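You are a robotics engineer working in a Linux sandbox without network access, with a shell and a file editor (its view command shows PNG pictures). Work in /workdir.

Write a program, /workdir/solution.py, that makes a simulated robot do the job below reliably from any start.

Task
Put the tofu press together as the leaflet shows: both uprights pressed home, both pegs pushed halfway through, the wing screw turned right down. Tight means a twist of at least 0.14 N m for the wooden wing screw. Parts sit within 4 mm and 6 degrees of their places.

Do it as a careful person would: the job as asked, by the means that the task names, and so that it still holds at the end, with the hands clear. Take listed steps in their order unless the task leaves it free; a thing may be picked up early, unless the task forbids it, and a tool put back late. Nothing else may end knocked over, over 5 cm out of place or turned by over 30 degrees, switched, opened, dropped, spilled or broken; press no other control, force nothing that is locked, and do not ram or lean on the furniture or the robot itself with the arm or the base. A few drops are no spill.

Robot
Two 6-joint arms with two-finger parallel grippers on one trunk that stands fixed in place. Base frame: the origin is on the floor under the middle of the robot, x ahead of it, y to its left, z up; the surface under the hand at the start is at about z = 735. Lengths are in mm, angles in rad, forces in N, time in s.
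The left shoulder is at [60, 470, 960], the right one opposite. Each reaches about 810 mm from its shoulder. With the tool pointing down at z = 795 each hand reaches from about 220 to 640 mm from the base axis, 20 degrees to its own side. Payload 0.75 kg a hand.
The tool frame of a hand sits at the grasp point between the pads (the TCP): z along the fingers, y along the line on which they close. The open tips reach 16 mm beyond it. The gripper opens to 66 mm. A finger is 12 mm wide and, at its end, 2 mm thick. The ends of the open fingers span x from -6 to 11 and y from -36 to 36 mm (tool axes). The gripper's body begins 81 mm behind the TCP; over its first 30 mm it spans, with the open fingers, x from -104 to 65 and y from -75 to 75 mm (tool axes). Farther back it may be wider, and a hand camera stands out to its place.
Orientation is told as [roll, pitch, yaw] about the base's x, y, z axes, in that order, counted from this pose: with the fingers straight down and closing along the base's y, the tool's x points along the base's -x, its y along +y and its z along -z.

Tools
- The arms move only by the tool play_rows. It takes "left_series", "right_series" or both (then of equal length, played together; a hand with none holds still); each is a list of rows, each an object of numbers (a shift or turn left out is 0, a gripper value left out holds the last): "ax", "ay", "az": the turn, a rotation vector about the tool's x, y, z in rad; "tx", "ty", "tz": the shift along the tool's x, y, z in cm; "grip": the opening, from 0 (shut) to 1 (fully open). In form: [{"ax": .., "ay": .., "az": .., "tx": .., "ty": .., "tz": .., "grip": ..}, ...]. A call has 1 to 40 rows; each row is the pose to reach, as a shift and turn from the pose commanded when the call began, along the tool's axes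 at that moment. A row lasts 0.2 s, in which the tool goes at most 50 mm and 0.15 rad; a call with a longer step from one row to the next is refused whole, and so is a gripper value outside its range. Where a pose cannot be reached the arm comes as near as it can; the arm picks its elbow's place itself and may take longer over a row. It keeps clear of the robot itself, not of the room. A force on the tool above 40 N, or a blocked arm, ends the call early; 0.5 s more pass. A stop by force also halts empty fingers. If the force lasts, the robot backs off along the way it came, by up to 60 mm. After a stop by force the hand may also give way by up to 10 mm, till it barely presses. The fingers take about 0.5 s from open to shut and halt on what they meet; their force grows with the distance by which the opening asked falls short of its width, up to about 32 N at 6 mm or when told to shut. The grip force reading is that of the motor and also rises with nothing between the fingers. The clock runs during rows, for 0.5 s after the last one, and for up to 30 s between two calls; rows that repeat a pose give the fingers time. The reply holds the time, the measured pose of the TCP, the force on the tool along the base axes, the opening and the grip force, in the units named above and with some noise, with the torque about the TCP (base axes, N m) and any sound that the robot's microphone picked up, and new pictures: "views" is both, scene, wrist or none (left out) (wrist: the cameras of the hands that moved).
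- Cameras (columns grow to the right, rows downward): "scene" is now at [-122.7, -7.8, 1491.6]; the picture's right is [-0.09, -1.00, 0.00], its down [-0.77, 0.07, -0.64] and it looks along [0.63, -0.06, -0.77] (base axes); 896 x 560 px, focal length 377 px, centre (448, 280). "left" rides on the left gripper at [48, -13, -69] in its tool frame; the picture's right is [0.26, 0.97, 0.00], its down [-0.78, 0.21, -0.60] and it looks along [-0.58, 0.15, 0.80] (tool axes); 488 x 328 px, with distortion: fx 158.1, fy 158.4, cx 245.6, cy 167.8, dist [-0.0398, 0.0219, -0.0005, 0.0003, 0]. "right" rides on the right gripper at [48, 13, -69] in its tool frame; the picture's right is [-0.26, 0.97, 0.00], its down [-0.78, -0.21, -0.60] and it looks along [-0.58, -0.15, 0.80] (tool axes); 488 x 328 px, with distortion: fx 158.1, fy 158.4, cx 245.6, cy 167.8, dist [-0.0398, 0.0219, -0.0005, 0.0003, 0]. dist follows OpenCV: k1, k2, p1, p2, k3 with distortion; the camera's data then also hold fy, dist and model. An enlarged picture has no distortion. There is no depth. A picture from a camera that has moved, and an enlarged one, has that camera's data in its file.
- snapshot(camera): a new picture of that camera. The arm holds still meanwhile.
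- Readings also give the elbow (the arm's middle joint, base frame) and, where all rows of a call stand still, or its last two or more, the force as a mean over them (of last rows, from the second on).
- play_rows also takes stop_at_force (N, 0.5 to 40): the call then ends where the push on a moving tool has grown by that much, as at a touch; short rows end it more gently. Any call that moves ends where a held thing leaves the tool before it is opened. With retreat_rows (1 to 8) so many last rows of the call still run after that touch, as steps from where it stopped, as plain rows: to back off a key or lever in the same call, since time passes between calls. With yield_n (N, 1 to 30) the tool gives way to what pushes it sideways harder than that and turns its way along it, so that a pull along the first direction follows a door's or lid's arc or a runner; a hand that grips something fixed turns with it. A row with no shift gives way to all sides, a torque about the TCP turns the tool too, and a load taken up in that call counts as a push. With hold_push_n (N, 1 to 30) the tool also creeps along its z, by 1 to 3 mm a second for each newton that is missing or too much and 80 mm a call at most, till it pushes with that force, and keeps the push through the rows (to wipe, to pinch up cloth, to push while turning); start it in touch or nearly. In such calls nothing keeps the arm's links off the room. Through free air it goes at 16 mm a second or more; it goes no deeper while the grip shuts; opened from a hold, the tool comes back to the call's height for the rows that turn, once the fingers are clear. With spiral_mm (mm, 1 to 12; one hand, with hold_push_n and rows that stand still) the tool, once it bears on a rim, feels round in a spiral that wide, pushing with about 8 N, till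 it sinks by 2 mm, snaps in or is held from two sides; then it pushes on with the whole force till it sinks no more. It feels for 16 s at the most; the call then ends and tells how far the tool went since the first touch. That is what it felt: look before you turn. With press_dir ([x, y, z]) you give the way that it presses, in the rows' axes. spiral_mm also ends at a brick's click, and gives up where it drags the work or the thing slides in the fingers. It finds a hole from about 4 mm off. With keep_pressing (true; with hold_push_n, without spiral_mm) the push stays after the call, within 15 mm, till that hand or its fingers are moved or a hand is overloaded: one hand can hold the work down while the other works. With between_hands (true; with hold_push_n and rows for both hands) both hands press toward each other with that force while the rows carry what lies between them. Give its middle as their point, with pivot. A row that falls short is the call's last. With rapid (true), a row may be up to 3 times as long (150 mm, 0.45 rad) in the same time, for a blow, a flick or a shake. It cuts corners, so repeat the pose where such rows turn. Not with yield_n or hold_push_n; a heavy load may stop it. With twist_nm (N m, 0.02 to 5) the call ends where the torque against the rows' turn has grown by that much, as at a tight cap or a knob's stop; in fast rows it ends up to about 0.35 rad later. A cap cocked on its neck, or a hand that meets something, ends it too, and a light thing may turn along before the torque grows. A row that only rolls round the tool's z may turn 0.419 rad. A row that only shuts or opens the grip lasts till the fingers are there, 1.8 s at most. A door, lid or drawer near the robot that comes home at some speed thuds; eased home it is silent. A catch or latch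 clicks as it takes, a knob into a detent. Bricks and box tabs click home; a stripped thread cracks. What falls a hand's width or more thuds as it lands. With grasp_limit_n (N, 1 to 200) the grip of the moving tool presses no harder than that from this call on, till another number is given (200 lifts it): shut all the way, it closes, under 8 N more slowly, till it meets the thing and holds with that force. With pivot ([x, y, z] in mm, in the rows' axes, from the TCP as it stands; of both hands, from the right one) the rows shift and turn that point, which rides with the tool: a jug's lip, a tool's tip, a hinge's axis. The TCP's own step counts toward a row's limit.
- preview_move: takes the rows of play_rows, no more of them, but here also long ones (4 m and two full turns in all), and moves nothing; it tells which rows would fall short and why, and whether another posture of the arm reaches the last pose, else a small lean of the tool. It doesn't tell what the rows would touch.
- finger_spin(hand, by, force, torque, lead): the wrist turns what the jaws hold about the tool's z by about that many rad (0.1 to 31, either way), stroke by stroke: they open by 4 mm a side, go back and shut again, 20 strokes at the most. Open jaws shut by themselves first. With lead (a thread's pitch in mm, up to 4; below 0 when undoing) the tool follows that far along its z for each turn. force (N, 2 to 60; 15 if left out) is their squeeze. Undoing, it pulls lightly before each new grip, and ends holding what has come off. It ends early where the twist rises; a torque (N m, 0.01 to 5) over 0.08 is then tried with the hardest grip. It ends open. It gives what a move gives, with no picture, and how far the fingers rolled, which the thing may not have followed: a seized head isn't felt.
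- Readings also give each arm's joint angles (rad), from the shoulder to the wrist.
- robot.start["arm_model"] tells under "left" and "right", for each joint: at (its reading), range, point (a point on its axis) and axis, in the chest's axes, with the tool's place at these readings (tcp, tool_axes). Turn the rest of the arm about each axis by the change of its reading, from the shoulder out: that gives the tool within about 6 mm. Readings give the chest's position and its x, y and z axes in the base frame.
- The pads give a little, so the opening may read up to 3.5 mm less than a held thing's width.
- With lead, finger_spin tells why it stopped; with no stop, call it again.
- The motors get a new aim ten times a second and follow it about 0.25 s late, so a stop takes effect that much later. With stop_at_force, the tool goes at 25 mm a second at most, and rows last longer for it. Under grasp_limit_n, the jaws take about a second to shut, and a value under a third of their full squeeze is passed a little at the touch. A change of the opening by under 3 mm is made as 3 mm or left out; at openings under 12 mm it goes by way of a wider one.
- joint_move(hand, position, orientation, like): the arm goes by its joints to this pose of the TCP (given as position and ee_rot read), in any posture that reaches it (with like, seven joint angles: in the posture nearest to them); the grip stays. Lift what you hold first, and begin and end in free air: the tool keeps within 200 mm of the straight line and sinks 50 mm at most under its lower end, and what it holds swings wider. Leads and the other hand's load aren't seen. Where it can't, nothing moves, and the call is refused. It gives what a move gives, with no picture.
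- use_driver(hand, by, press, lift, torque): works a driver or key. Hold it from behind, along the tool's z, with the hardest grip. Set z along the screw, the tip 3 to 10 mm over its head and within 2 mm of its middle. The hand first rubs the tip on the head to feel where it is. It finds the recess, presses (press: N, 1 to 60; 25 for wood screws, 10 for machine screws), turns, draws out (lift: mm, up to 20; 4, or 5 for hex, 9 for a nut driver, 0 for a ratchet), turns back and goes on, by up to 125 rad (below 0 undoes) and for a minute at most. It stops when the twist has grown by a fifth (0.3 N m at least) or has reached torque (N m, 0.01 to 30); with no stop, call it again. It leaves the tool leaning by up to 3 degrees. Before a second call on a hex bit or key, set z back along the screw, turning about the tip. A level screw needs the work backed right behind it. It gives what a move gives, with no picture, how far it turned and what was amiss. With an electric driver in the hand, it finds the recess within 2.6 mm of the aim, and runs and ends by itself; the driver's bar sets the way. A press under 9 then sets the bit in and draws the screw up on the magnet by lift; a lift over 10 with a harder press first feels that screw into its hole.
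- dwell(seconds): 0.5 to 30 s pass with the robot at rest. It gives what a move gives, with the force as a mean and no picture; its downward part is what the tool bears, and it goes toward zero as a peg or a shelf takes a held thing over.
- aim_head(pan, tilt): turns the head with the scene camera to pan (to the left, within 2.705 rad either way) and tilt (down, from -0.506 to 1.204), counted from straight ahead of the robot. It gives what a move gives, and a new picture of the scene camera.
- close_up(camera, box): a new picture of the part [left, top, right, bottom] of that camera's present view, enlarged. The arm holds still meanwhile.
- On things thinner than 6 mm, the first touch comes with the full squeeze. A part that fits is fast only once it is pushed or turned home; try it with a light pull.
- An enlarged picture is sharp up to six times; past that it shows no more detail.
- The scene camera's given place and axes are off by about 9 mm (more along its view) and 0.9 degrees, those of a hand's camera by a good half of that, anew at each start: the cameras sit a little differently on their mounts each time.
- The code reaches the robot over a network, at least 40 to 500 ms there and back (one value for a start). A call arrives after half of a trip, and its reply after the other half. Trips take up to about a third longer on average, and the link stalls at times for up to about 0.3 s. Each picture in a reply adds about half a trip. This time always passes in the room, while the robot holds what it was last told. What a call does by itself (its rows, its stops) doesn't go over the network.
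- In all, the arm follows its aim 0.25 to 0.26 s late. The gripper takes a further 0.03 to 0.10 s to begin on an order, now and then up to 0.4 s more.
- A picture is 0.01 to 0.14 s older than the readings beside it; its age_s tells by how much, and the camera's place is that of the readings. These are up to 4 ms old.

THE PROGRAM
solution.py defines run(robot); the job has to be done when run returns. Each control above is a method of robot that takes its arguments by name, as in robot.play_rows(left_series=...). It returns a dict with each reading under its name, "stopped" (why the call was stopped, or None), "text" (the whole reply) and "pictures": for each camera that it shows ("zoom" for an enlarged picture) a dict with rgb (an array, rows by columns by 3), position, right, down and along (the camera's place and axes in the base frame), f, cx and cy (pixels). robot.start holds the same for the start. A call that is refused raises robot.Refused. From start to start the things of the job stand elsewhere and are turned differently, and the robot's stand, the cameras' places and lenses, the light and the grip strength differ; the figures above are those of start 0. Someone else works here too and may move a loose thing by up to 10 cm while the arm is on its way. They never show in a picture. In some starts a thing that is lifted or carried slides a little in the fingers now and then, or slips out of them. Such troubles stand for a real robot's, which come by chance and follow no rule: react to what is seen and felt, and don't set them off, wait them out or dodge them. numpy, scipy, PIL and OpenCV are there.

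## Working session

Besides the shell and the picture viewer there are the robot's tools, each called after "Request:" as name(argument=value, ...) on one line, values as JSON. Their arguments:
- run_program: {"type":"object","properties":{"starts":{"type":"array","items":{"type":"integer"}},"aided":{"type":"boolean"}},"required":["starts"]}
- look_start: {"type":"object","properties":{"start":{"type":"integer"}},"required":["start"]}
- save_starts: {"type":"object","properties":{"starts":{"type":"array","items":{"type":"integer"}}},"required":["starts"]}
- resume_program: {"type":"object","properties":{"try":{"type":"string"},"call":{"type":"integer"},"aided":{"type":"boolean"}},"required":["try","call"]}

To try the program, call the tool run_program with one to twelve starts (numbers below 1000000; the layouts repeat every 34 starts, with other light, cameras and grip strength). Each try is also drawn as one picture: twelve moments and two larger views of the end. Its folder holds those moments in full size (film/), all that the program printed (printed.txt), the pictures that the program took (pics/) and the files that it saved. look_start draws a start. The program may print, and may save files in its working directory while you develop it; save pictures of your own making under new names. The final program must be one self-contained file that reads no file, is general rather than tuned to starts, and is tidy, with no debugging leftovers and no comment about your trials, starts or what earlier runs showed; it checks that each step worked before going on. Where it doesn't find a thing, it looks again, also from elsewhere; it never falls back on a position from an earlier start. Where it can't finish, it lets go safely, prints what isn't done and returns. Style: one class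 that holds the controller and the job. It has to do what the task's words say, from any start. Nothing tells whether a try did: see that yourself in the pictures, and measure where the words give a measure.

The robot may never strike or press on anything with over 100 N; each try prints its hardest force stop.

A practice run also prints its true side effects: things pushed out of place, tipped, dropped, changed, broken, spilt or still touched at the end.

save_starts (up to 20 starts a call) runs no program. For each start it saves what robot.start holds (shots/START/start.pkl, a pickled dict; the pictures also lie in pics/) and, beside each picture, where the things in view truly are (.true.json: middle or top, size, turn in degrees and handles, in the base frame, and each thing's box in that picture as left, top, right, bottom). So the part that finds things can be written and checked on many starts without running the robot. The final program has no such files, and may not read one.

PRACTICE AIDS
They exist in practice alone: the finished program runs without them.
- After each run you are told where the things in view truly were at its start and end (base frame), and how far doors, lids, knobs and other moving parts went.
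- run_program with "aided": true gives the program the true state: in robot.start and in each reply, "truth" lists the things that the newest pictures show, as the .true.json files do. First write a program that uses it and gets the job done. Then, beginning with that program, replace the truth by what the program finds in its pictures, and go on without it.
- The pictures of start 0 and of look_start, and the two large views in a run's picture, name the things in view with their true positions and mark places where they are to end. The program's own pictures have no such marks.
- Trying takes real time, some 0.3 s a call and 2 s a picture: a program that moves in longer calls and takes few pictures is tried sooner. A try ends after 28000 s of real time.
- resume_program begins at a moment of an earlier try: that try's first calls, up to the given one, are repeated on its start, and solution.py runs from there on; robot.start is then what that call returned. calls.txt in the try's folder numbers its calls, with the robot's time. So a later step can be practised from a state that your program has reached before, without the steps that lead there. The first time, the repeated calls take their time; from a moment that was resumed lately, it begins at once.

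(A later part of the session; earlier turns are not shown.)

```bash
cd /workdir; cat src/d_* src/e_* src/f_* src/g_*
```

```text
# ---------------------------------------------------------------- fitting shapes to pictures
# Cameras and things are frames: a pose relative to a parent frame, with a prior belief.

CONTRASTS = np.array([[1 / 3, 1 / 3, 1 / 3], [1.7, -1.7, 0], [0.6, 0.6, -1.2]], np.float32)


def frame(local, parent=None, shape=None, name=""):
    return Record(local=np.array(local, float), parent=parent, shape=shape, name=name)


def world(node):
    return node.local if node.parent is None else world(node.parent) @ node.local


def attach(node, parent):
    """Gives a frame another parent and leaves it where it is."""
    node.local = world(node) if parent is None else inverse(world(parent)) @ world(node)
    node.parent = parent


def among(node, nodes):
    return any(node is other for other in nodes)


def sliding(shift, angle=None):
    """The covariance of a pose that may have slid and turned on a level top."""
    return np.diag(np.r_[shift, shift, 0.02 * shift, np.array([0.01, 0.01, 1]) * (angle or 0.4 * shift) * DEG] ** 2)


def swinging(part, shift, angle):
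    """The covariance of a held part that may have slid between the pads, or swung about them."""
    lever = np.eye(6)
    lever[:3, 3:] = -cross_matrix(part.local[:3, 3] - PAD)
    return lever @ np.diag(np.r_[shift, 0.7, shift, np.array([1.5, angle, 1.5]) * DEG] ** 2) @ lever.T


def lineage(node):
    return [] if node is None else [node] + lineage(node.parent)


def camera_pose(picture):
    axes = np.array([picture["right"], picture["down"], picture["along"]], float).T
    return pose(picture["position"], Rotation.from_matrix(axes).as_matrix())


def new_view(picture, eye):
    """A picture, also as lightness and two colour contrasts, with the frame of its camera."""
    rgb = np.asarray(picture["rgb"])[..., :3]
    smooth = cv2.GaussianBlur(rgb.astype(np.float32), (0, 0), 0.8)
    return Record(rgb=rgb, smooth=smooth, image=cv2.transform(np.log(smooth + 25), CONTRASTS), eye=eye,
                  f=float(picture["f"]), centre=np.array([picture["cx"], picture["cy"]], float) - 0.5,
                  size=np.array(rgb.shape[1::-1]), slopes={})


def project(view, points, eye=None):
    local = carry(inverse(world(view.eye) if eye is None else eye), points)
    depth = np.maximum(local[..., 2], 1.0)
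    return view.centre + view.f * local[..., :2] / depth[..., None], local[..., 2]


def ray_to_level(view, pixels, level):
    eye = world(view.eye)
    pixels = np.asarray(pixels, float)
    rays = np.concatenate([(pixels - view.centre) / view.f, np.ones(pixels.shape[:-1] + (1,))], -1)
    rays = rays @ eye[:3, :3].T
    return eye[:3, 3] + rays * ((level - eye[2, 3]) / rays[..., 2:])


def solids_of(nodes):
    """All solids of these frames as arrays in the base frame."""
    rows = [(world(n) @ place, half, round_, id(n)) for n in nodes
            for place, half, round_ in n.shape.solids]
    places = np.array([r[0] for r in rows]).reshape(-1, 4, 4)
    return Record(axes=places[:, :3, :3], centre=places[:, :3, 3],
                  half=np.array([r[1] for r in rows]).reshape(-1, 3),
                  round=np.array([r[2] for r in rows], bool), owner=np.array([r[3] for r in rows]))


def hidden(points, eye, solids, grow):
    """Which points are behind one of the solids, each grown by its margin."""
    out = np.zeros(len(points), bool)
    if not len(points) or not len(solids.half):
        return out
    rays = eye - points
    spans = np.linalg.norm(rays, axis=1)
    rays = rays / spans[:, None]
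    half = np.maximum(solids.half + np.reshape(grow, (-1, 1)), 0.01)
    offset = eye - solids.centre
    miss = (offset ** 2).sum(1) - (rays @ offset.T) ** 2
    i, k = np.nonzero(miss < (half ** 2).sum(1))
    start = np.einsum("nij,ni->nj", solids.axes[k], points[i] - solids.centre[k])
    way = np.einsum("nij,ni->nj", solids.axes[k], rays[i])
    way = np.where(np.abs(way) < 1e-9, 1e-9, way)
    one, two = (-half[k] - start) / way, (half[k] - start) / way
    enter, leave = np.minimum(one, two).max(1), np.maximum(one, two).min(1)
    a, b = (way[:, :2] ** 2).sum(1), (way[:, :2] * start[:, :2]).sum(1)
    root = b * b - a * ((start[:, :2] ** 2).sum(1) - half[k, 0] ** 2)
    chord = np.sqrt(np.maximum(root, 0))
    enter = np.where(solids.round[k], np.maximum(enter, (-b - chord) / a), enter)
    leave = np.where(solids.round[k], np.minimum(leave, (-b + chord) / a), leave)
    out[i[(leave > enter + 1e-6) & (leave > 1.0) & (enter < spans[i] - 5)]] = True
    return out


def outline_of(shape, eye):
    """The edge points that face a camera at eye (shape's axes): points, tangents, weights, outward."""
    e = shape.edges
    axis, tangent, first, second = e[:, :3], e[:, 3:6], e[:, 6:9], e[:, 9:12]
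    radius, weight, side = e[:, 12], e[:, 13], e[:, 14]
    ray = unit(eye - axis)
    facing = np.c_[(ray * first).sum(1), (ray * second).sum(1)]
    across = unit(np.cross(tangent, ray))
    middle = unit(first + second)
    across *= np.where(side != 0, side, np.sign((across * middle).sum(1)))[:, None]
    crease = (facing.min(1) > 0) & (side == 0)
    rounded = crease & (radius > 0)
    slant = np.linalg.norm(np.cross(ray, tangent), axis=1)
    keep = ((facing.max(1) > 0.08) | (side != 0)) & (slant > np.where(side != 0, 0.07, 0.3))
    keep &= ~(rounded & (facing.min(1) < 0.15))
    points = axis + radius[:, None] * np.where(crease[:, None], middle, across)
    weight = weight * np.where(rounded, 0.15 / np.maximum(radius, 1.0) ** 2, 1.0) * np.minimum(slant / 0.25, 1)
    index = np.nonzero(keep)[0]
    return Record(points=points[keep], tangent=tangent[keep], weight=weight[keep],
                  outward=across[keep], rim=~crease[keep], index=index)


def visible_edges(view, node, solids, margin=1.0):
    place, eye = world(node), world(view.eye)[:3, 3]
    o = outline_of(node.shape, carry(inverse(place), eye))
    points = carry(place, o.points)
    pixels, depth = project(view, points)
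    keep = (depth > 15) & (pixels > 4).all(1) & (pixels < view.size - 5).all(1)
    keep[keep] = ~hidden(points[keep], eye, solids, np.where(solids.owner == id(node), -0.9, margin))
    along = unit(project(view, points[keep] + 0.5 * o.tangent[keep] @ place[:3, :3].T)[0] - pixels[keep])
    normal = np.c_[along[:, 1], -along[:, 0]]
    outward = project(view, points[keep] + 0.5 * o.outward[keep] @ place[:3, :3].T)[0] - pixels[keep]
    normal *= np.where((normal * outward).sum(1) < 0, -1, 1)[:, None]
    return Record(view=view, node=node, local=o.points[keep], pixels=pixels[keep], normal=normal,
                  weight=o.weight[keep], scale=view.f / depth[keep], rim=o.rim[keep],
                  index=o.index[keep])


def sample(image, pixels):
    pixels = np.asarray(pixels, np.float32)
    flat = pixels.reshape(-1, 2)
    count = len(flat)
    flat = np.vstack([flat, np.zeros((-count % 512, 2), np.float32)]).reshape(-1, 512, 2)
    if not count:
        return np.zeros(pixels.shape[:-1] + image.shape[2:], np.float32)
    out = cv2.remap(image, flat, None, cv2.INTER_LINEAR, borderMode=cv2.BORDER_REPLICATE)
    return out.reshape((-1,) + image.shape[2:])[:count].reshape(pixels.shape[:-1] + image.shape[2:])


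def find_edges(edges, reach):
    """Looks across each edge sample, reach mm either way, for the likeliest step in the picture."""
    window = np.clip(reach * edges.scale, 2.0, 40)
    steps = np.arange(-int(window.max()) - 5, int(window.max()) + 6)
    line = edges.pixels[:, None] + steps[None, :, None] * edges.normal[:, None]
    along = (edges.normal[:, ::-1] * [1, -1])[:, None] * np.clip(0.7 * edges.scale, 0.8, 2)[:, None, None]
    profile = sum(sample(edges.view.smooth, line + k * along) for k in (-1, 0, 1)) / 3
    tones = np.log(profile + 25) @ CONTRASTS.T
    slope = np.linalg.norm(tones[:, 2:] - tones[:, :-2], axis=2)[:, 2:-2] / 2
    before, here, after = slope[:, :-2], slope[:, 1:-1], slope[:, 2:]
    steps = steps[4:-4]
    peak = (here >= before) & (here > after) & (here > 0.018) & (np.abs(steps) <= window[:, None] + 0.5)
    merit = peak * here / (here + 0.06) * np.exp(-(steps / window[:, None]) ** 2)
    best = merit.argmax(1)
    i = np.arange(len(best))
    near = profile[i[:, None], best[:, None] + 4 + np.arange(-3, 4)]
    change = np.diff(near, axis=1) @ CONTRASTS.T
    change = np.maximum((change * change[:, 2:4].sum(1, keepdims=True)).sum(2), 0) ** 2 + 1e-9
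    edges.offset = steps[best] + change @ np.arange(-2.5, 3) / change.sum(1)
    edges.strength = np.where(merit[i, best] > 0, here[i, best] / (here[i, best] + 0.04), 0.0)
    edges.target = edges.pixels + edges.offset[:, None] * edges.normal


def edge_rows(edges, free):
    """How far each sample lies from its match, and how that changes with each free frame."""
    eye = world(edges.view.eye)
    points = carry(world(edges.node), edges.local)
    pixels, depth = project(edges.view, points)
    miss = ((edges.target - pixels) * edges.normal).sum(1)
    lean = ((pixels - edges.view.centre) * edges.normal).sum(1)
    slope = (np.c_[edges.view.f * edges.normal, -lean] / depth[:, None]) @ eye[:3, :3].T
    rows = np.zeros((len(miss), 6 * len(free)))
    for k, node in enumerate(free):
        sign = among(node, lineage(edges.node)) - among(node, lineage(edges.view.eye))
        if sign:
            outer = np.eye(3) if node.parent is None else world(node.parent)[:3, :3]
            lever = np.cross(points - world(node)[:3, 3], slope)
            rows[:, 6 * k:6 * k + 6] = sign * np.c_[slope @ outer, lever @ outer]
    return miss, rows


def fit(views, things, blockers, beliefs, reaches=(4, 2.5, 1.5, 1.0)):
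    """Moves the frames in beliefs, (frame, expected pose, information), till the edges of the
    things lie on those in the pictures. Tells the covariance and how well each thing matches."""
    free = [b[0] for b in beliefs]
    groups, normal = [], np.eye(6 * len(free))
    for reach in reaches:
        solids = solids_of(blockers)
        groups = [visible_edges(v, t, solids, 1.0 + 0.3 * reach) for v in views for t in things]
        groups = [g for g in groups if len(g.pixels)]
        for g in groups:
            find_edges(g, reach)
        for tight in (0.5, 0.35, 0.25):
            normal, pull = np.zeros((6 * len(free),) * 2), np.zeros(6 * len(free))
            for k, (node, expected, information) in enumerate(beliefs):
                part = slice(6 * k, 6 * k + 6)
                normal[part, part] += information
                pull[part] += information @ gap(node.local, expected)
            for g in groups:
                miss, rows = edge_rows(g, free)
                width = np.maximum(tight * reach * g.scale, 0.5)
                noise = 0.5 ** 2 + (0.35 * g.scale) ** 2 + 0.3 * width ** 2
                weight = g.weight * g.strength / (1 + (miss / width) ** 2) ** 1.5 / noise * 0.5
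                normal += rows.T @ (rows * weight[:, None])
                pull += rows.T @ (miss * weight)
                g.miss = miss
            if free:
                step = np.linalg.solve(normal, pull)
                for k, node in enumerate(free):
                    node.local = nudge(node.local, step[6 * k:6 * k + 6])
    matched, seen = {}, {}
    for g in groups:
        good = (g.strength > 0) * np.exp(-(g.miss / np.maximum(0.9 * g.scale, 1.2)) ** 2)
        matched[id(g.node)] = matched.get(id(g.node), 0) + (good * g.weight).sum()
        seen[id(g.node)] = seen.get(id(g.node), 0) + g.weight.sum()
    return Record(covariance=np.linalg.inv(normal),
                  seen=lambda *nodes: sum(seen.get(id(n), 0) for n in nodes),
                  share=lambda *nodes: (sum(matched.get(id(n), 0) for n in nodes)
                                        / max(sum(seen.get(id(n), 0) for n in nodes), 8)))


def slope_maps(view, blur):
    """The strength of the picture's edges by direction, smeared over so many pixels."""
    if blur not in view.slopes:
        dx, dy = (cv2.Sobel(view.image, cv2.CV_32F, *d, scale=1 / 8) for d in ((1, 0), (0, 1)))
        xx, yy, xy = (dx * dx).sum(2), (dy * dy).sum(2), (dx * dy).sum(2)
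        size = np.sqrt(xx + yy)
        bearing = 0.5 * np.arctan2(2 * xy, xx - yy)
        size = np.clip((size - 0.015) / 0.06, 0, 1)
        disc = cv2.getStructuringElement(cv2.MORPH_ELLIPSE, (2 * (blur // 2) + 1,) * 2)
        maps = []
        for k in range(8):
            layer = size * np.maximum(np.cos(2 * (bearing - k * np.pi / 8)), 0) ** 3
            layer = cv2.dilate(cv2.blur(layer.astype(np.float32), (3, 3)), disc)
            maps.append(cv2.GaussianBlur(layer, (0, 0), 0.5 * blur))
        view.slopes[blur] = np.array(maps)
    return view.slopes[blur]


def edge_score(view, blur, pixels, normal):
    """The edge strength under samples at these pixels (any leading axes), none outside the picture."""
    maps = slope_maps(view, blur)
    layer = np.round(np.arctan2(normal[..., 1], normal[..., 0]) * 8 / np.pi).astype(int) % 8
    u, v = np.round(pixels[..., 0]).astype(int), np.round(pixels[..., 1]).astype(int)
    inside = (u >= 0) & (v >= 0) & (u < view.size[0]) & (v < view.size[1])
    return maps[layer, v.clip(0, view.size[1] - 1), u.clip(0, view.size[0] - 1)] * inside


def search(views, things, blockers, node, covariance, tries=1500):
    """Moves one frame to where the things' edges match best, within the given spread."""
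    solids = solids_of(blockers)
    groups = [visible_edges(v, t, solids, 2.0) for v in views for t in things]
    stride = 1 + sum(len(g.pixels) for g in groups) // 450
    chance = np.random.default_rng(0)
    root = np.linalg.cholesky(covariance + 1e-10 * np.eye(6))
    start, origin = node.local.copy(), world(node)[:3, 3]
    outer = np.eye(3) if node.parent is None else world(node.parent)[:3, :3]
    pool = np.zeros((1, 6))
    for width, blur in ((1.0, 7), (0.4, 5), (0.2, 3), (0.1, 3)):
        draws = pool[chance.integers(len(pool), size=tries)] + width * chance.standard_normal((tries, 6))
        draws[:len(pool)] = pool
        steps = draws @ root.T
        turns, shifts = turn(steps[:, 3:] @ outer.T), steps[:, :3] @ outer.T
        score, total = np.zeros(tries), 1e-6
        for g in groups:
            sign = among(node, lineage(g.node)) - among(node, lineage(g.view.eye))
            if not sign or not len(g.pixels):
                continue
            points = carry(world(g.node), g.local[::stride]) - origin
            if sign > 0:
                points = points @ turns.transpose(0, 2, 1) + shifts[:, None]
            else:
                points = (points - shifts[:, None]) @ turns
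            pixels = project(g.view, points + origin)[0]
            score += edge_score(g.view, blur, pixels, g.normal[::stride]) @ g.weight[::stride]
            total += g.weight[::stride].sum()
        score = score / total - 0.004 * (draws ** 2).sum(1)
        pool = draws[np.argsort(-score)[:12]]
    node.local = nudge(start, root @ pool[0])


# ---------------------------------------------------------------- arm geometry

TOOL_DOWN = np.diag([-1.0, 1.0, -1.0])


def read_pose(reply, side):
    axes = Rotation.from_euler("xyz", reply[side + "_ee_rot"]).as_matrix() @ TOOL_DOWN
    return pose(reply[side + "_position"], axes)


def about(axis, angle):
    """Turns about a main axis by an array of angles."""
    c, s = np.cos(angle), np.sin(angle)
    out = np.zeros(np.shape(angle) + (3, 3))
    i, j = (axis + 1) % 3, (axis + 2) % 3
    out[..., axis, axis] = 1
    out[..., i, i], out[..., j, j], out[..., j, i], out[..., i, j] = c, c, s, -s
    return out


def arm_geometry(model, chest):
    """Link lengths, limits and joint senses of one arm from the robot's own description."""
    used = [0, 1, 3, 4, 5, 6]
    points, at = np.array(model["point"], float)[used], np.array(model["at"])[used]
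    sense = float(np.sign(model["axis"][0][2]))
    upper = (about(2, sense * at[0]) @ about(1, at[1])).T @ (points[2] - points[1])
    return Record(shoulder=points[1] + np.round(chest), sense=sense, upper=upper * [1, 0, 1],
                  fore=length(points[4] - points[2]), hand=length(model["tcp"] - points[4]),
                  limits=np.array(model["range"], float)[used])


def forward(arm, q):
    """The tool pose and each joint's axis and point; q may be an array of postures."""
    q = np.asarray(q, float)
    axes, place = np.broadcast_to(np.eye(3), q.shape[:-1] + (3, 3)), arm.shoulder + 0 * q[..., :3]
    links = (0 * Z, arm.upper, arm.fore * Z, 0 * Z, 0 * Z, arm.hand * Z)
    spins, points = [], []
    for j, axis in enumerate((2, 1, 1, 2, 1, 2)):
        sense = arm.sense if axis == 2 else 1.0
        spins.append(sense * axes[..., axis])
        points.append(place)
        axes = axes @ about(axis, sense * q[..., j])
        place = place + axes @ links[j]
    tool = np.zeros(q.shape[:-1] + (4, 4))
    tool[..., :3, :3], tool[..., :3, 3], tool[..., 3, 3] = axes, place, 1
    return tool, np.stack(spins, -2), np.stack(points, -2)


def jacobian(arm, q):
    tool, spins, points = forward(arm, q)
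    return np.c_[np.cross(spins, tool[:3, 3] - points), spins].T


def backward(arm, tool, flip=False):
    """The joint angles for a tool pose (or an array of them) and the reach that is left, in mm."""
    axes = tool[..., :3, :3]
    wrist = tool[..., :3, 3] - arm.hand * axes[..., 2] - arm.shoulder
    upper, lean = length(arm.upper), np.arctan2(arm.upper[0], arm.upper[2])
    far = np.linalg.norm(wrist, axis=-1)
    bend = np.arccos(np.clip((far ** 2 - upper ** 2 - arm.fore ** 2) / (2 * upper * arm.fore), -1, 1))
    waist = np.arctan2(wrist[..., 1], wrist[..., 0])
    lift = (np.arctan2(np.hypot(wrist[..., 0], wrist[..., 1]), wrist[..., 2]) - lean
            - np.arctan2(arm.fore * np.sin(bend), upper + arm.fore * np.cos(bend)))
    m = np.swapaxes(about(2, waist) @ about(1, lift + bend + lean), -1, -2) @ axes
    sign = -1.0 if flip else 1.0
    roll = np.arctan2(sign * m[..., 1, 2], sign * m[..., 0, 2])
    spin = np.arctan2(sign * m[..., 2, 1], -sign * m[..., 2, 0])
    pitch = sign * np.arccos(np.clip(m[..., 2, 2], -1, 1))
    q = np.stack([arm.sense * waist, lift, bend + lean, arm.sense * roll, pitch, arm.sense * spin], -1)
    return q, upper + arm.fore - far



# ---------------------------------------------------------------- room to move, and ways to hold

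def clearance(points, radii, solids, cap=30.0):
    """How far balls at points (any leading axes) stay from the solids, up to cap."""
    flat = np.asarray(points, np.float32).reshape(-1, 3)
    radii = np.broadcast_to(radii, np.shape(points)[:-1]).reshape(-1)
    out = np.full(len(flat), cap, np.float32)
    if not len(flat):
        return out.reshape(np.shape(points)[:-1])
    x, y, z = np.ascontiguousarray(flat.T)
    room = radii + np.float32(cap)
    bounds = np.einsum("nij,nj->ni", np.abs(solids.axes), solids.half)
    low, high = flat.min(0) - room.max(), flat.max(0) + room.max()
    for k in np.nonzero(((solids.centre + bounds > low) & (solids.centre - bounds < high)).all(1))[0]:
        centre, bound = solids.centre[k].astype(np.float32), bounds[k].astype(np.float32)
        near = np.nonzero(np.abs(z - centre[2]) - room < bound[2])[0]
        near = near[np.abs(y[near] - centre[1]) - room[near] < bound[1]]
        near = near[np.abs(x[near] - centre[0]) - room[near] < bound[0]]
        local = (flat[near] - centre) @ solids.axes[k]
        over = np.abs(local) - solids.half[k]
        if solids.round[k]:
            over[:, 0], over[:, 1] = np.hypot(local[:, 0], local[:, 1]) - solids.half[k, 0], -1e3
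        distance = np.linalg.norm(np.maximum(over, 0), axis=1) + np.minimum(over.max(1), 0)
        out[near] = np.minimum(out[near], distance - radii[near])
    return out.reshape(np.shape(points)[:-1])


def carry_all(poses, points):
    return points @ np.swapaxes(poses[..., :3, :3], -1, -2) + poses[..., None, :3, 3]


def hand_room(tools, openings, solids, cap=8.0):
    """The least clearance of the hand at each of these tool poses, with its opening there."""
    shut = hand_shape(0).balls
    spacing = np.outer(np.sign(shut[:, 1]) * (shut[:, 2] > -80), Y) / 2
    balls = shut[:, :3] + np.asarray(openings, float)[..., None, None] * spacing
    return clearance(carry_all(tools, balls), shut[:, 3], solids, cap).min(-1)


def backed(tools, distance):
    """Tool poses drawn back along their own fingers."""
    return tools @ pose(-distance * Z)


def round_pinches(levels, width, cost):
    return [((0, 0, z), turn(a * Z) @ X, width, cost(z)) for z in levels for a in np.arange(12) * np.pi / 12]


def new_kind(name, shape, pinches, rests, twins=2):
    """A kind of part. A pinch is the middle between the pads, the line on which they close, the
    width and a cost; a rest is a turn in which it may lie; twins counts its like turns about z."""
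    tools, widths, plays, costs = [], [], [], []
    for point, axis, width, cost, *play in pinches:
        start = Z if abs(axis[2]) < 0.5 else X
        for y in (np.array(axis), -np.array(axis)):
            for z in turn(np.arange(36)[:, None] * np.pi / 18 * y) @ start:
                axes = np.c_[np.cross(y, z), y, z]
                tools.append(pose(point - axes @ PAD, axes))
                widths.append(width)
                plays.append(min(play[0] if play else 16.0, FULL_OPENING - width))
                costs.append(cost)
    tools, widths, plays, costs = (np.array(v, float) for v in (tools, widths, plays, costs))
    solids = solids_of([frame(pose(), shape=shape)])
    way_in = np.stack([backed(tools, d) for d in (0, 12, 25)], 1)
    keep = ((hand_room(way_in, (widths + plays)[:, None], solids).min(1) > 0.4)
            & (hand_room(tools, widths + 1.5, solids) > -0.2))
    return Record(name=name, shape=shape, rests=[turn(np.array(r, float) * DEG) if np.ndim(r) == 1 else r
                                                 for r in rests],
                  grasps=tools[keep], widths=widths[keep], openings=(widths + plays)[keep], costs=costs[keep],
                  twins=np.array([pose(axes=turn(2 * np.pi * k / twins * Z)) for k in range(twins)]))


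def tilted(rolls, tilts):
    """Rests of a part that is first rolled about its z and then tipped over, in degrees."""
    return [turn(t * DEG * Y) @ turn(r * DEG * Z) for r in rolls for t in tilts]


def peg_kind():
    """Grasps in which the hand's camera sees the peg's free end endways on cost more."""
    pinches = round_pinches([-34, -30, -9, 9, 30, 34], 8, lambda z: 0.6 * (abs(z) > 32))
    peg = new_kind("peg", peg_shape(), pinches, tilted([0], [90]), 24)
    pads, eyes = carry_all(peg.grasps, np.array([PAD, HAND_CAMERA])).transpose(1, 0, 2)
    sights = unit(eyes + 40 * np.sign(pads[:, 2:]) * Z)
    peg.costs += 10 * np.maximum(0.55 - np.linalg.norm(sights[:, :2], axis=1), 0)
    return peg


def kinds_of_part():
    long_pinches = [((0, y, z), X, 10, abs(y) / 60 + (z < 20)) for y in (-48, -25, 0, 25, 48) for z in (21, -21)]
    long_pinches += [((0, 76 * k, z), X, 10, 1.8) for k in (-1, 1) for z in (20, -14)]
    long_pinches += [((x, 77.7 * k, 27), Y, 14.6, 5.0, 4.0) for k in (-1, 1) for x in (-4, 4)]
    short_pinches = [((0, y, z), X, 10, abs(y) / 50 + (z > 0)) for y in (-32, -16, 0, 16, 32) for z in (-18, 18)]
    short_pinches += [((0, y, -23), X, 10, 0.7 + abs(y) / 50) for y in (-58, -28, -14, 0, 14, 28, 58)]
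    short_pinches += [((x, 62.8 * k, 22), Y, 14.3, 6.0, 4.0) for k in (-1, 1) for x in (-4, 4)]
    plate_pinches = round_pinches([9, 13], 21.6, lambda z: (z - 9) / 5)
    plate_pinches += [((x, y, -14), Z, 9.7, 3) for x, y in ((32, 0), (-32, 0), (0, 47), (0, -47))]
    upright_pinches = [((0, 0, z), axis, width, abs(z + 5) / 50) for z in (-38, -22, -6, 10)
                       for axis, width in ((X, 32), (Y, 26))]
    upright_pinches += [((0, 0, z), axis, width, z / 60) for z in (38, 60) for axis, width in ((X, 24), (Y, 18))]
    beam_pinches = [((0, y, 2 * (axis is X)), axis, width, abs(y) / 30) for y in (-75, -50, -25, 0, 25, 50, 75)
                    for axis, width in ((X, 44), (Z, 24))]
    screw_pinches = [((0, y, 27), X, 15, abs(y) / 20) for y in (-15, 0, 15)] + [((0, 0, 27), Y, 54, 1.5)]
    screw_pinches += round_pinches([4.3], 28, lambda z: 1.0) + round_pinches([-12], 18.2, lambda z: 0.5)
    side_rests = [(0, 0, 0), (0, 90, 0), (180, 0, 0)]
    return Record(
        long=new_kind("long side", side_shape(85, 66, NOTCH_Y, 3, (-45, -15, 15, 45), (9, -13)),
                      long_pinches, side_rests),
        short=new_kind("short side", side_shape(70, 60, GROOVE_X, -1, (-30, -10, 10, 30), (-6, 16)),
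                       short_pinches, side_rests),
        plate=new_kind("plate", plate_shape(), plate_pinches, [(0, 0, 0)] + tilted([0], [138]) + tilted([90], [149])),
        block=new_kind("block", block_shape(), round_pinches([-14, 0, 15], 44, lambda z: abs(z) / 40),
                       tilted([0], [0, 90, 180]), 24),
        upright=new_kind("upright", upright_shape(), upright_pinches,
                         tilted([90], [0, 78, 90, 102]) + tilted([0], [78, 90, 102])),
        beam=new_kind("beam", beam_shape(), beam_pinches, [(0, 0, 0), (0, 90, 0)]),
        peg=peg_kind(),
        screw=new_kind("wing screw", screw_shape(), screw_pinches,
                       tilted([0], [88, 103]) + tilted([-25, 25], [115]) + tilted([-60, 60, 90], [125])
                       + tilted([0], [180]), 24))


# ---------------------------------------------------------------- finding loose things

def silhouette(view, nodes, grow=0):
    mask = np.zeros(view.rgb.shape[:2], np.uint8)
    for node in nodes:
        for hull in node.shape.hulls:
            pixels, depth = project(view, carry(world(node), hull))
            if depth.min() > 20:
                outline = cv2.convexHull(np.round(pixels * 8).astype(np.int32))
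                cv2.fillConvexPoly(mask, outline, 1, shift=3)
    if grow:
        mask = cv2.dilate(mask, np.ones((2 * grow + 1,) * 2, np.uint8))
    return mask > 0


def sweep(view, shape, turns, places, wood, known):
    """Scores a shape in each turn at each place: edges under its outline, wood inside it and none
    just outside. Where known things are seen, nothing counts either way."""
    eye, middle = world(view.eye)[:3, 3], places.mean(0)
    pixel = length(eye - middle) / view.f
    sign = np.where(known, 0, 2 * wood - 1).astype(np.float32)
    scores = np.zeros((len(turns), len(places)))
    for k, axes in enumerate(turns):
        node = frame(pose(middle, axes), shape=shape)
        e = visible_edges(Record(**{**vars(view), "size": view.size + 4000, "centre": view.centre + 2000}),
                          node, solids_of([node]))
        chosen = np.nonzero(e.weight >= 0.3 * np.median(e.weight))[0]
        chosen = chosen[::1 + len(chosen) // 70]
        pixels = project(view, places[:, None] + e.local[chosen] @ axes.T)[0]
        normal, rim = e.normal[chosen], e.rim[chosen]
        step = normal[rim] * max(3.0 / pixel, 2.0)
        inside, outside = sample(sign, pixels[:, rim] - step), sample(sign, pixels[:, rim] + step)
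        body = shape.skin[::1 + len(shape.skin) // 30] * 0.85
        filling = sample(sign, project(view, places[:, None] + body @ axes.T)[0])
        scores[k] = (edge_score(view, 3, pixels, normal).mean(1) + 0.4 * (inside - outside).mean(1)
                     + 0.6 * filling.mean(1))
    return scores


def overlap(view, node, wood, known):
    """How well a thing's silhouette and the wood around it agree, from 0 to 1."""
    own = silhouette(view, [node])
    around = silhouette(view, [node], max(3, int(0.16 * np.sqrt(own.sum())))) & ~known
    is_wood = wood > 0.5
    agreed = (own & around & is_wood).sum()
    return agreed / max((around & (own | is_wood)).sum(), 0.45 * own.sum(), 1)
```

```bash
cd /workdir; cat src/h_*
```

```text
class Trouble(Exception):
    """A step did not work out; the job may try it again."""


class TofuPress:
    """Finds the parts, plans how to hold and pass them, and builds the press step by step."""

    def __init__(self, robot):
        self.robot = robot
        self.kinds = kinds_of_part()
        self.arms = [self.new_arm(side, robot.start) for side in ("left", "right")]
        self.trunk = frame(pose(), shape=trunk_shape([arm.shoulder for arm in self.arms]))
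        self.lenses = {name: Record(f=p["f"], centre=np.array([p["cx"], p["cy"]]),
                                    size=np.array(np.shape(p["rgb"])[1::-1]))
                       for name, p in robot.start["pictures"].items()}
        self.head = self.base = self.board = self.table = None
        self.parts, self.steps, self.sounds, self.failures = [], [], [], []
        self.tight = False
        self.take(robot.start)

    # ------------------------------------------------------------ where the arms truly are
    # An arm's error is 6 joint offsets, a shift of its shoulder and a 6-fold local remainder.

    LOCAL_DOUBT = np.diag(np.r_[[0.9] * 3, [0.25 * DEG] * 3] ** 2)

    def new_arm(self, side, start):
        arm = arm_geometry(start["arm_model"][side], start["chest position"])
        arm.side, arm.held, arm.opening = side, None, FULL_OPENING
        arm.q = arm.aim = np.delete(start[side + "_joint angles"], 2)
        arm.bias = np.zeros((2, 6))
        arm.error = np.zeros(15)
        arm.doubt = np.diag(np.r_[np.array([1.2, 1.2, 1.2, 2.2, 2.2, 2.2]) * DEG, 9, 9, 4, np.zeros(6)] ** 2)
        arm.doubt[9:, 9:] = self.LOCAL_DOUBT
        arm.tool = frame(pose(), shape=hand_shape(FULL_OPENING))
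        arm.eye = frame(inverse(read_pose(start, side)) @ camera_pose(start["pictures"][side]), arm.tool, name=side)
        arm.links = [frame(pose(), shape=link_shape(48, length(arm.upper))),
                     frame(pose(), shape=link_shape(40, arm.fore))]
        return arm

    def other(self, arm):
        return self.arms[arm is self.arms[0]]

    def take(self, reply):
        """Brings both arms up to date with the readings of a reply."""
        for arm in self.arms:
            counted = np.delete(reply[arm.side + "_joint angles"], 2)
            weights = np.r_[[1 / 0.1] * 3, [1 / 0.0005] * 3]
            miss = gap(forward(arm, counted)[0], read_pose(reply, arm.side))
            rows = np.vstack([jacobian(arm, counted) * weights[:, None], np.eye(6) / 0.003])
            q = counted + np.linalg.lstsq(rows, np.r_[miss * weights, np.zeros(6)], rcond=None)[0]
            fading = np.r_[np.ones(9), np.ones(6) * np.exp(-length(q - arm.q) / 0.5)]
            arm.error, arm.doubt = arm.error * fading, arm.doubt * np.outer(fading, fading)
            arm.doubt[9:, 9:] += (1 - fading[-1] ** 2) * self.LOCAL_DOUBT
            arm.q, arm.opening = q, float(reply[arm.side + "_finger_gap"])
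            arm.force = np.array(reply[arm.side + "_wrist_force"], float)
            arm.torque = np.array(reply[arm.side + "_wrist_torque"], float)
            self.pose_arm(arm)
        self.sounds += [line for line in reply["text"].splitlines() if line.startswith("heard")]
        return reply

    def pose_arm(self, arm):
        arm.tool.local = self.true_pose(arm, arm.q)
        arm.tool.shape = hand_shape(round(max(arm.opening, 0.0)))
        _, spins, points = forward(arm, arm.q + arm.error[:6])
        for link, a, b in zip(arm.links, (1, 2), (2, 3)):
            along = unit(points[b] - points[a])
            link.local = pose(points[a] + arm.error[6:9], np.c_[np.cross(spins[1], along), spins[1], along])

    def true_pose(self, arm, q):
        return nudge(shifted(forward(arm, q + arm.error[:6])[0], arm.error[6:9]), arm.error[9:])

    def posture(self, arm, tool, near=None):
        """The readings at which the tool truly has this pose."""
        q = backward(arm, shifted(nudge(tool, -arm.error[9:]), -arm.error[6:9]))[0] - arm.error[:6]
        return q if near is None else near + (q - near + np.pi) % (2 * np.pi) - np.pi

    def error_rows(self, arm):
        return np.c_[jacobian(arm, arm.q + arm.error[:6]), np.eye(6)[:, :3], np.eye(6)]

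    def tool_doubt(self, arm):
        rows = self.error_rows(arm)
        return rows @ arm.doubt @ rows.T

    def correct(self, arm, covariance):
        """Takes the tool's pose as a fit has left it into the arm's error."""
        seen, before = arm.tool.local, self.tool_doubt(arm)
        gain = arm.doubt @ self.error_rows(arm).T @ np.linalg.inv(before)
        for _ in range(3):
            arm.error = arm.error + gain @ gap(self.true_pose(arm, arm.q), seen)
        arm.doubt = arm.doubt - gain @ (before - covariance) @ gain.T
        arm.doubt = (arm.doubt + arm.doubt.T) / 2
        arm.doubt[9:, 9:] += 0.05 * self.LOCAL_DOUBT
        self.pose_arm(arm)

    # ------------------------------------------------------------ moving

    STIFFNESS = np.array([80, 280, 280, 57, 100, 16]) * 1000.0

    def lag(self, arm, q, sense):
        """How far the joints come to rest from their aim: they sag, and friction holds them back."""
        points = forward(arm, q)[2]
        far = length((points[3] - points[1])[:2]) / 550
        sag = np.array([0, 23 * far, 7, 0, 4, 0]) / 1000
        friction = np.array([1.2, 6 + 9 * far, 7, 3, 2, 3]) / 1000
        return sag - sense * friction + (arm.bias[0] * (1 - sense) + arm.bias[1] * (1 + sense)) / 2

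    def play(self, arm, aims, paces, **options):
        """Leads the motors through these aims, each at so many mm a row."""
        stations, here = [], arm.aim
        for aim, pace in zip(aims, np.broadcast_to(paces, len(aims))):
            aim = np.clip(aim, arm.limits[:, 0] + 0.02, arm.limits[:, 1] - 0.02)
            line = forward(arm, np.linspace(here, aim, 9))[0]
            steps = np.array([gap(a, b) for a, b in zip(line, line[1:])])
            longest = 8 * max(np.linalg.norm(steps[:, :3], axis=1).max(),
                              330 * np.linalg.norm(steps[:, 3:], axis=1).max())
            stations += list(np.linspace(here, aim, int(longest / pace) + 2)[1:])
            here = aim
        opening = options.pop("opening", None)
        for first in range(0, len(stations), 39):
            batch = stations[first:first + 39]
            changes = inverse(forward(arm, arm.aim)[0]) @ forward(arm, np.array(batch))[0]
            rows = [dict(zip(("tx", "ty", "tz", "ax", "ay", "az"),
                             np.r_[c[:3, 3] / 10, turn_of(c[:3, :3])].tolist())) for c in changes]
            if opening is not None:
                rows.append({**rows[-1], "grip": float(opening / FULL_OPENING)})
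            reply = self.take(self.robot.play_rows(**{arm.side + "_series": rows}, **options))
            arm.aim = self.idle_aim(arm) if reply["stopped"] else batch[-1]
            if reply["stopped"]:
                raise Trouble(f"the {arm.side} arm was stopped: {reply['stopped']}")
            if arm.held and arm.opening < max(arm.held.width - 6, 2.5):
                raise Trouble(f"the {arm.held.name} has slipped")

    def idle_aim(self, arm):
        """The aim at which the arm stays where it is and presses on nothing."""
        return arm.q - self.lag(arm, arm.q, np.zeros(6))

    def follow(self, arm, postures, pace=25.0, free=True, **options):
        """Takes the joints through these postures, making up for sag and friction. In free air it
        learns from what is left over, and ends with the aims where the joints do not creep."""
        aims, paces, here, last = [], [], arm.q, None
        for q, speed in zip(postures, np.broadcast_to(pace, len(postures))):
            sense = np.clip((q - here) / 0.002, -1, 1)
            if last is None or np.abs(sense - last)[:3].max() > 0.9:
                aims.append(here - self.lag(arm, here, sense))
                paces.append(45)
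            aims.append(q - self.lag(arm, q, sense))
            paces.append(speed)
            here, last = q, sense
        ending = [aims[-1]] + [aims[-1], here - self.lag(arm, here, last * [1, 0.4, 0.4, 1, 1, 1])] * free
        self.play(arm, aims + ending, paces + [45] * len(ending), **options)
        if free:
            left = np.clip(arm.q - here, -0.012, 0.012) * [0.5, 0.7, 0.6, 0.3, 0.4, 0.3]
            arm.bias += left * np.clip(np.abs(last) * [0.7 - 0.3 * last, 0.7 + 0.3 * last], 0, 1)
            arm.bias = np.clip(arm.bias, -0.03, 0.03)

    def slide(self, arm, target, pace=8.0, free=True):
        """Moves the tool along a straight line to a pose."""
        step = gap(arm.tool.local, target)
        count = int(max(length(step[:3]) / 12, length(step[3:]) / 0.08)) + 1
        postures = [arm.q]
        for k in range(count):
            postures.append(self.posture(arm, nudge(arm.tool.local, step * (k + 1) / count), postures[-1]))
        self.follow(arm, postures[1:], pace, free)

    def misplaced(self, arm, target, points):
        """How far points that ride with the tool are from where the target pose has them."""
        return carry(target, points) - carry(arm.tool.local, points)

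    def settle(self, arm, target, tolerance=1.0, points=(PAD,), loose=None, tries=6, pace=8.0):
        """Moves to a pose and corrects till the points are there. It is less strict along loose, and
        with each further try."""
        for k in range(tries):
            self.slide(arm, target, pace)
            miss = self.misplaced(arm, target, points)
            if loose is not None:
                miss = miss - 0.85 * np.outer(miss @ loose, loose)
            if np.linalg.norm(miss, axis=1).max() < tolerance * (1 + 0.2 * k):
                return True
        return False

    def bear(self, arm, tool, point, force):
        """Aims the motors so that the tool, stopped at this pose, exerts a force at a point."""
        q = self.posture(arm, tool, arm.q)
        rows = jacobian(arm, q)
        yielding = rows.T @ np.r_[force, np.cross(point - tool[:3, 3], force)] / self.STIFFNESS
        sense = np.linalg.solve(rows, np.r_[force, 0, 0, 0])
        sense = np.clip(4 * sense / np.abs(sense).max(), -1, 1)
        self.play(arm, [q - self.lag(arm, q, sense) + yielding] * 4, 4.0)

    def grip(self, arm, opening):
        row = {"grip": float(np.clip(opening / FULL_OPENING, 0, 1))}
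        self.take(self.robot.play_rows(**{arm.side + "_series": [row] * 2}))

    def obstacles(self, arm=None, without=()):
        """The solids that an arm must keep clear of."""
        nodes = [self.trunk, self.table, self.board, self.base] + self.parts
        if arm is not None:
            nodes += [self.other(arm).tool] + self.other(arm).links
            without = (*without, arm.held)
        return solids_of([n for n in nodes if not among(n, without)])

    def room_along(self, arm, postures, solids):
        tools = forward(arm, postures + arm.error[:6])[0]
        tools[:, :3, 3] += arm.error[6:9]
        room = hand_room(tools, arm.opening, solids, 40.0)
        if arm.held:
            skin = carry(arm.held.local, arm.held.shape.skin)
            room = np.minimum(room, clearance(carry_all(tools, skin), 0, solids, 40.0).min(1))
        return room, tools[:, :3, 3]

    def travel(self, arm, goal, margin=28.0):
        """Goes to a posture by the lowest way that keeps hand and load a margin clear of everything."""
        solids, best = self.obstacles(arm), None
        lift = np.array([0, -1.0, 0, 0, 0, 0])
        ways = [(0, 0)] + [(a, b) for a in (0.06, 0.14, 0.24, 0.38, 0.55) for b in (0.06, 0.14, 0.24, 0.38, 0.55)]
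        for up, down in sorted(ways, key=sum):
            corners = [arm.q, arm.q + up * lift, goal + down * lift, goal]
            line = np.vstack([np.linspace(a, b, int(length(b - a) / 0.03) + 2) for a, b in zip(corners, corners[1:])])
            room, places = self.room_along(arm, line, solids)
            gone = np.r_[0, np.cumsum(np.linalg.norm(np.diff(places, axis=0), axis=1))]
            wanted = np.minimum(room[0] + 0.12 * gone, room[-1] + 0.12 * (gone[-1] - gone)).clip(None, margin + 2) - 2
            lack = (wanted - room).max()
            if best is None or lack < best.lack - 1:
                best = Record(lack=lack, corners=corners[1:] if up else [goal], room=(room - np.minimum(wanted, 2)).min())
            if lack <= 0:
                break
        if best.room < -3:
            raise Trouble(f"the {arm.side} arm has no free way")
        pace = 34.0 if arm.held else 44.0
        self.follow(arm, best.corners, [0.7 * pace, pace, 0.7 * pace] if len(best.corners) > 1 else 0.9 * pace)

    def withdraw(self, arm):
        """Draws a hand out of whatever it is near, by the way with the most room."""
        solids = self.obstacles(arm)
        ways = [-arm.tool.local[:3, 2], Z, unit(Z - arm.tool.local[:3, 2]), -X]
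        lines = [np.array([self.posture(arm, shifted(arm.tool.local, d * way), arm.q) for d in (0, 8, 16, 28, 45)])
                 for way in ways]
        rooms = [self.room_along(arm, line, solids)[0] for line in lines]
        if rooms[0][0] < 20:
            merits = [np.minimum(room, 3).sum() + 0.02 * room[-1] for room in rooms]
            self.follow(arm, lines[int(np.argmax(merits))][1:], 8.0)

    def rest_pose(self, arm):
        return pose(arm.shoulder + [240, 130 * np.sign(arm.shoulder[1]), 90], TOOL_DOWN)

    def sync(self, arm, tool):
        """Goes to a pose by the joints, after which the motors' aim is known exactly."""
        aim = backward(arm, tool)[0]
        self.take(self.robot.joint_move(
            hand=arm.side, position=tool[:3, 3].tolist(), like=np.insert(aim, 2, 0).tolist(),
            orientation=Rotation.from_matrix(tool[:3, :3] @ TOOL_DOWN).as_euler("xyz").tolist()))
        arm.aim = aim

    def park(self, arm):
        rest = self.rest_pose(arm)
        if length(arm.q - backward(arm, rest)[0]) > 0.15:
            self.travel(arm, backward(arm, rest)[0])
            self.sync(arm, rest)
```

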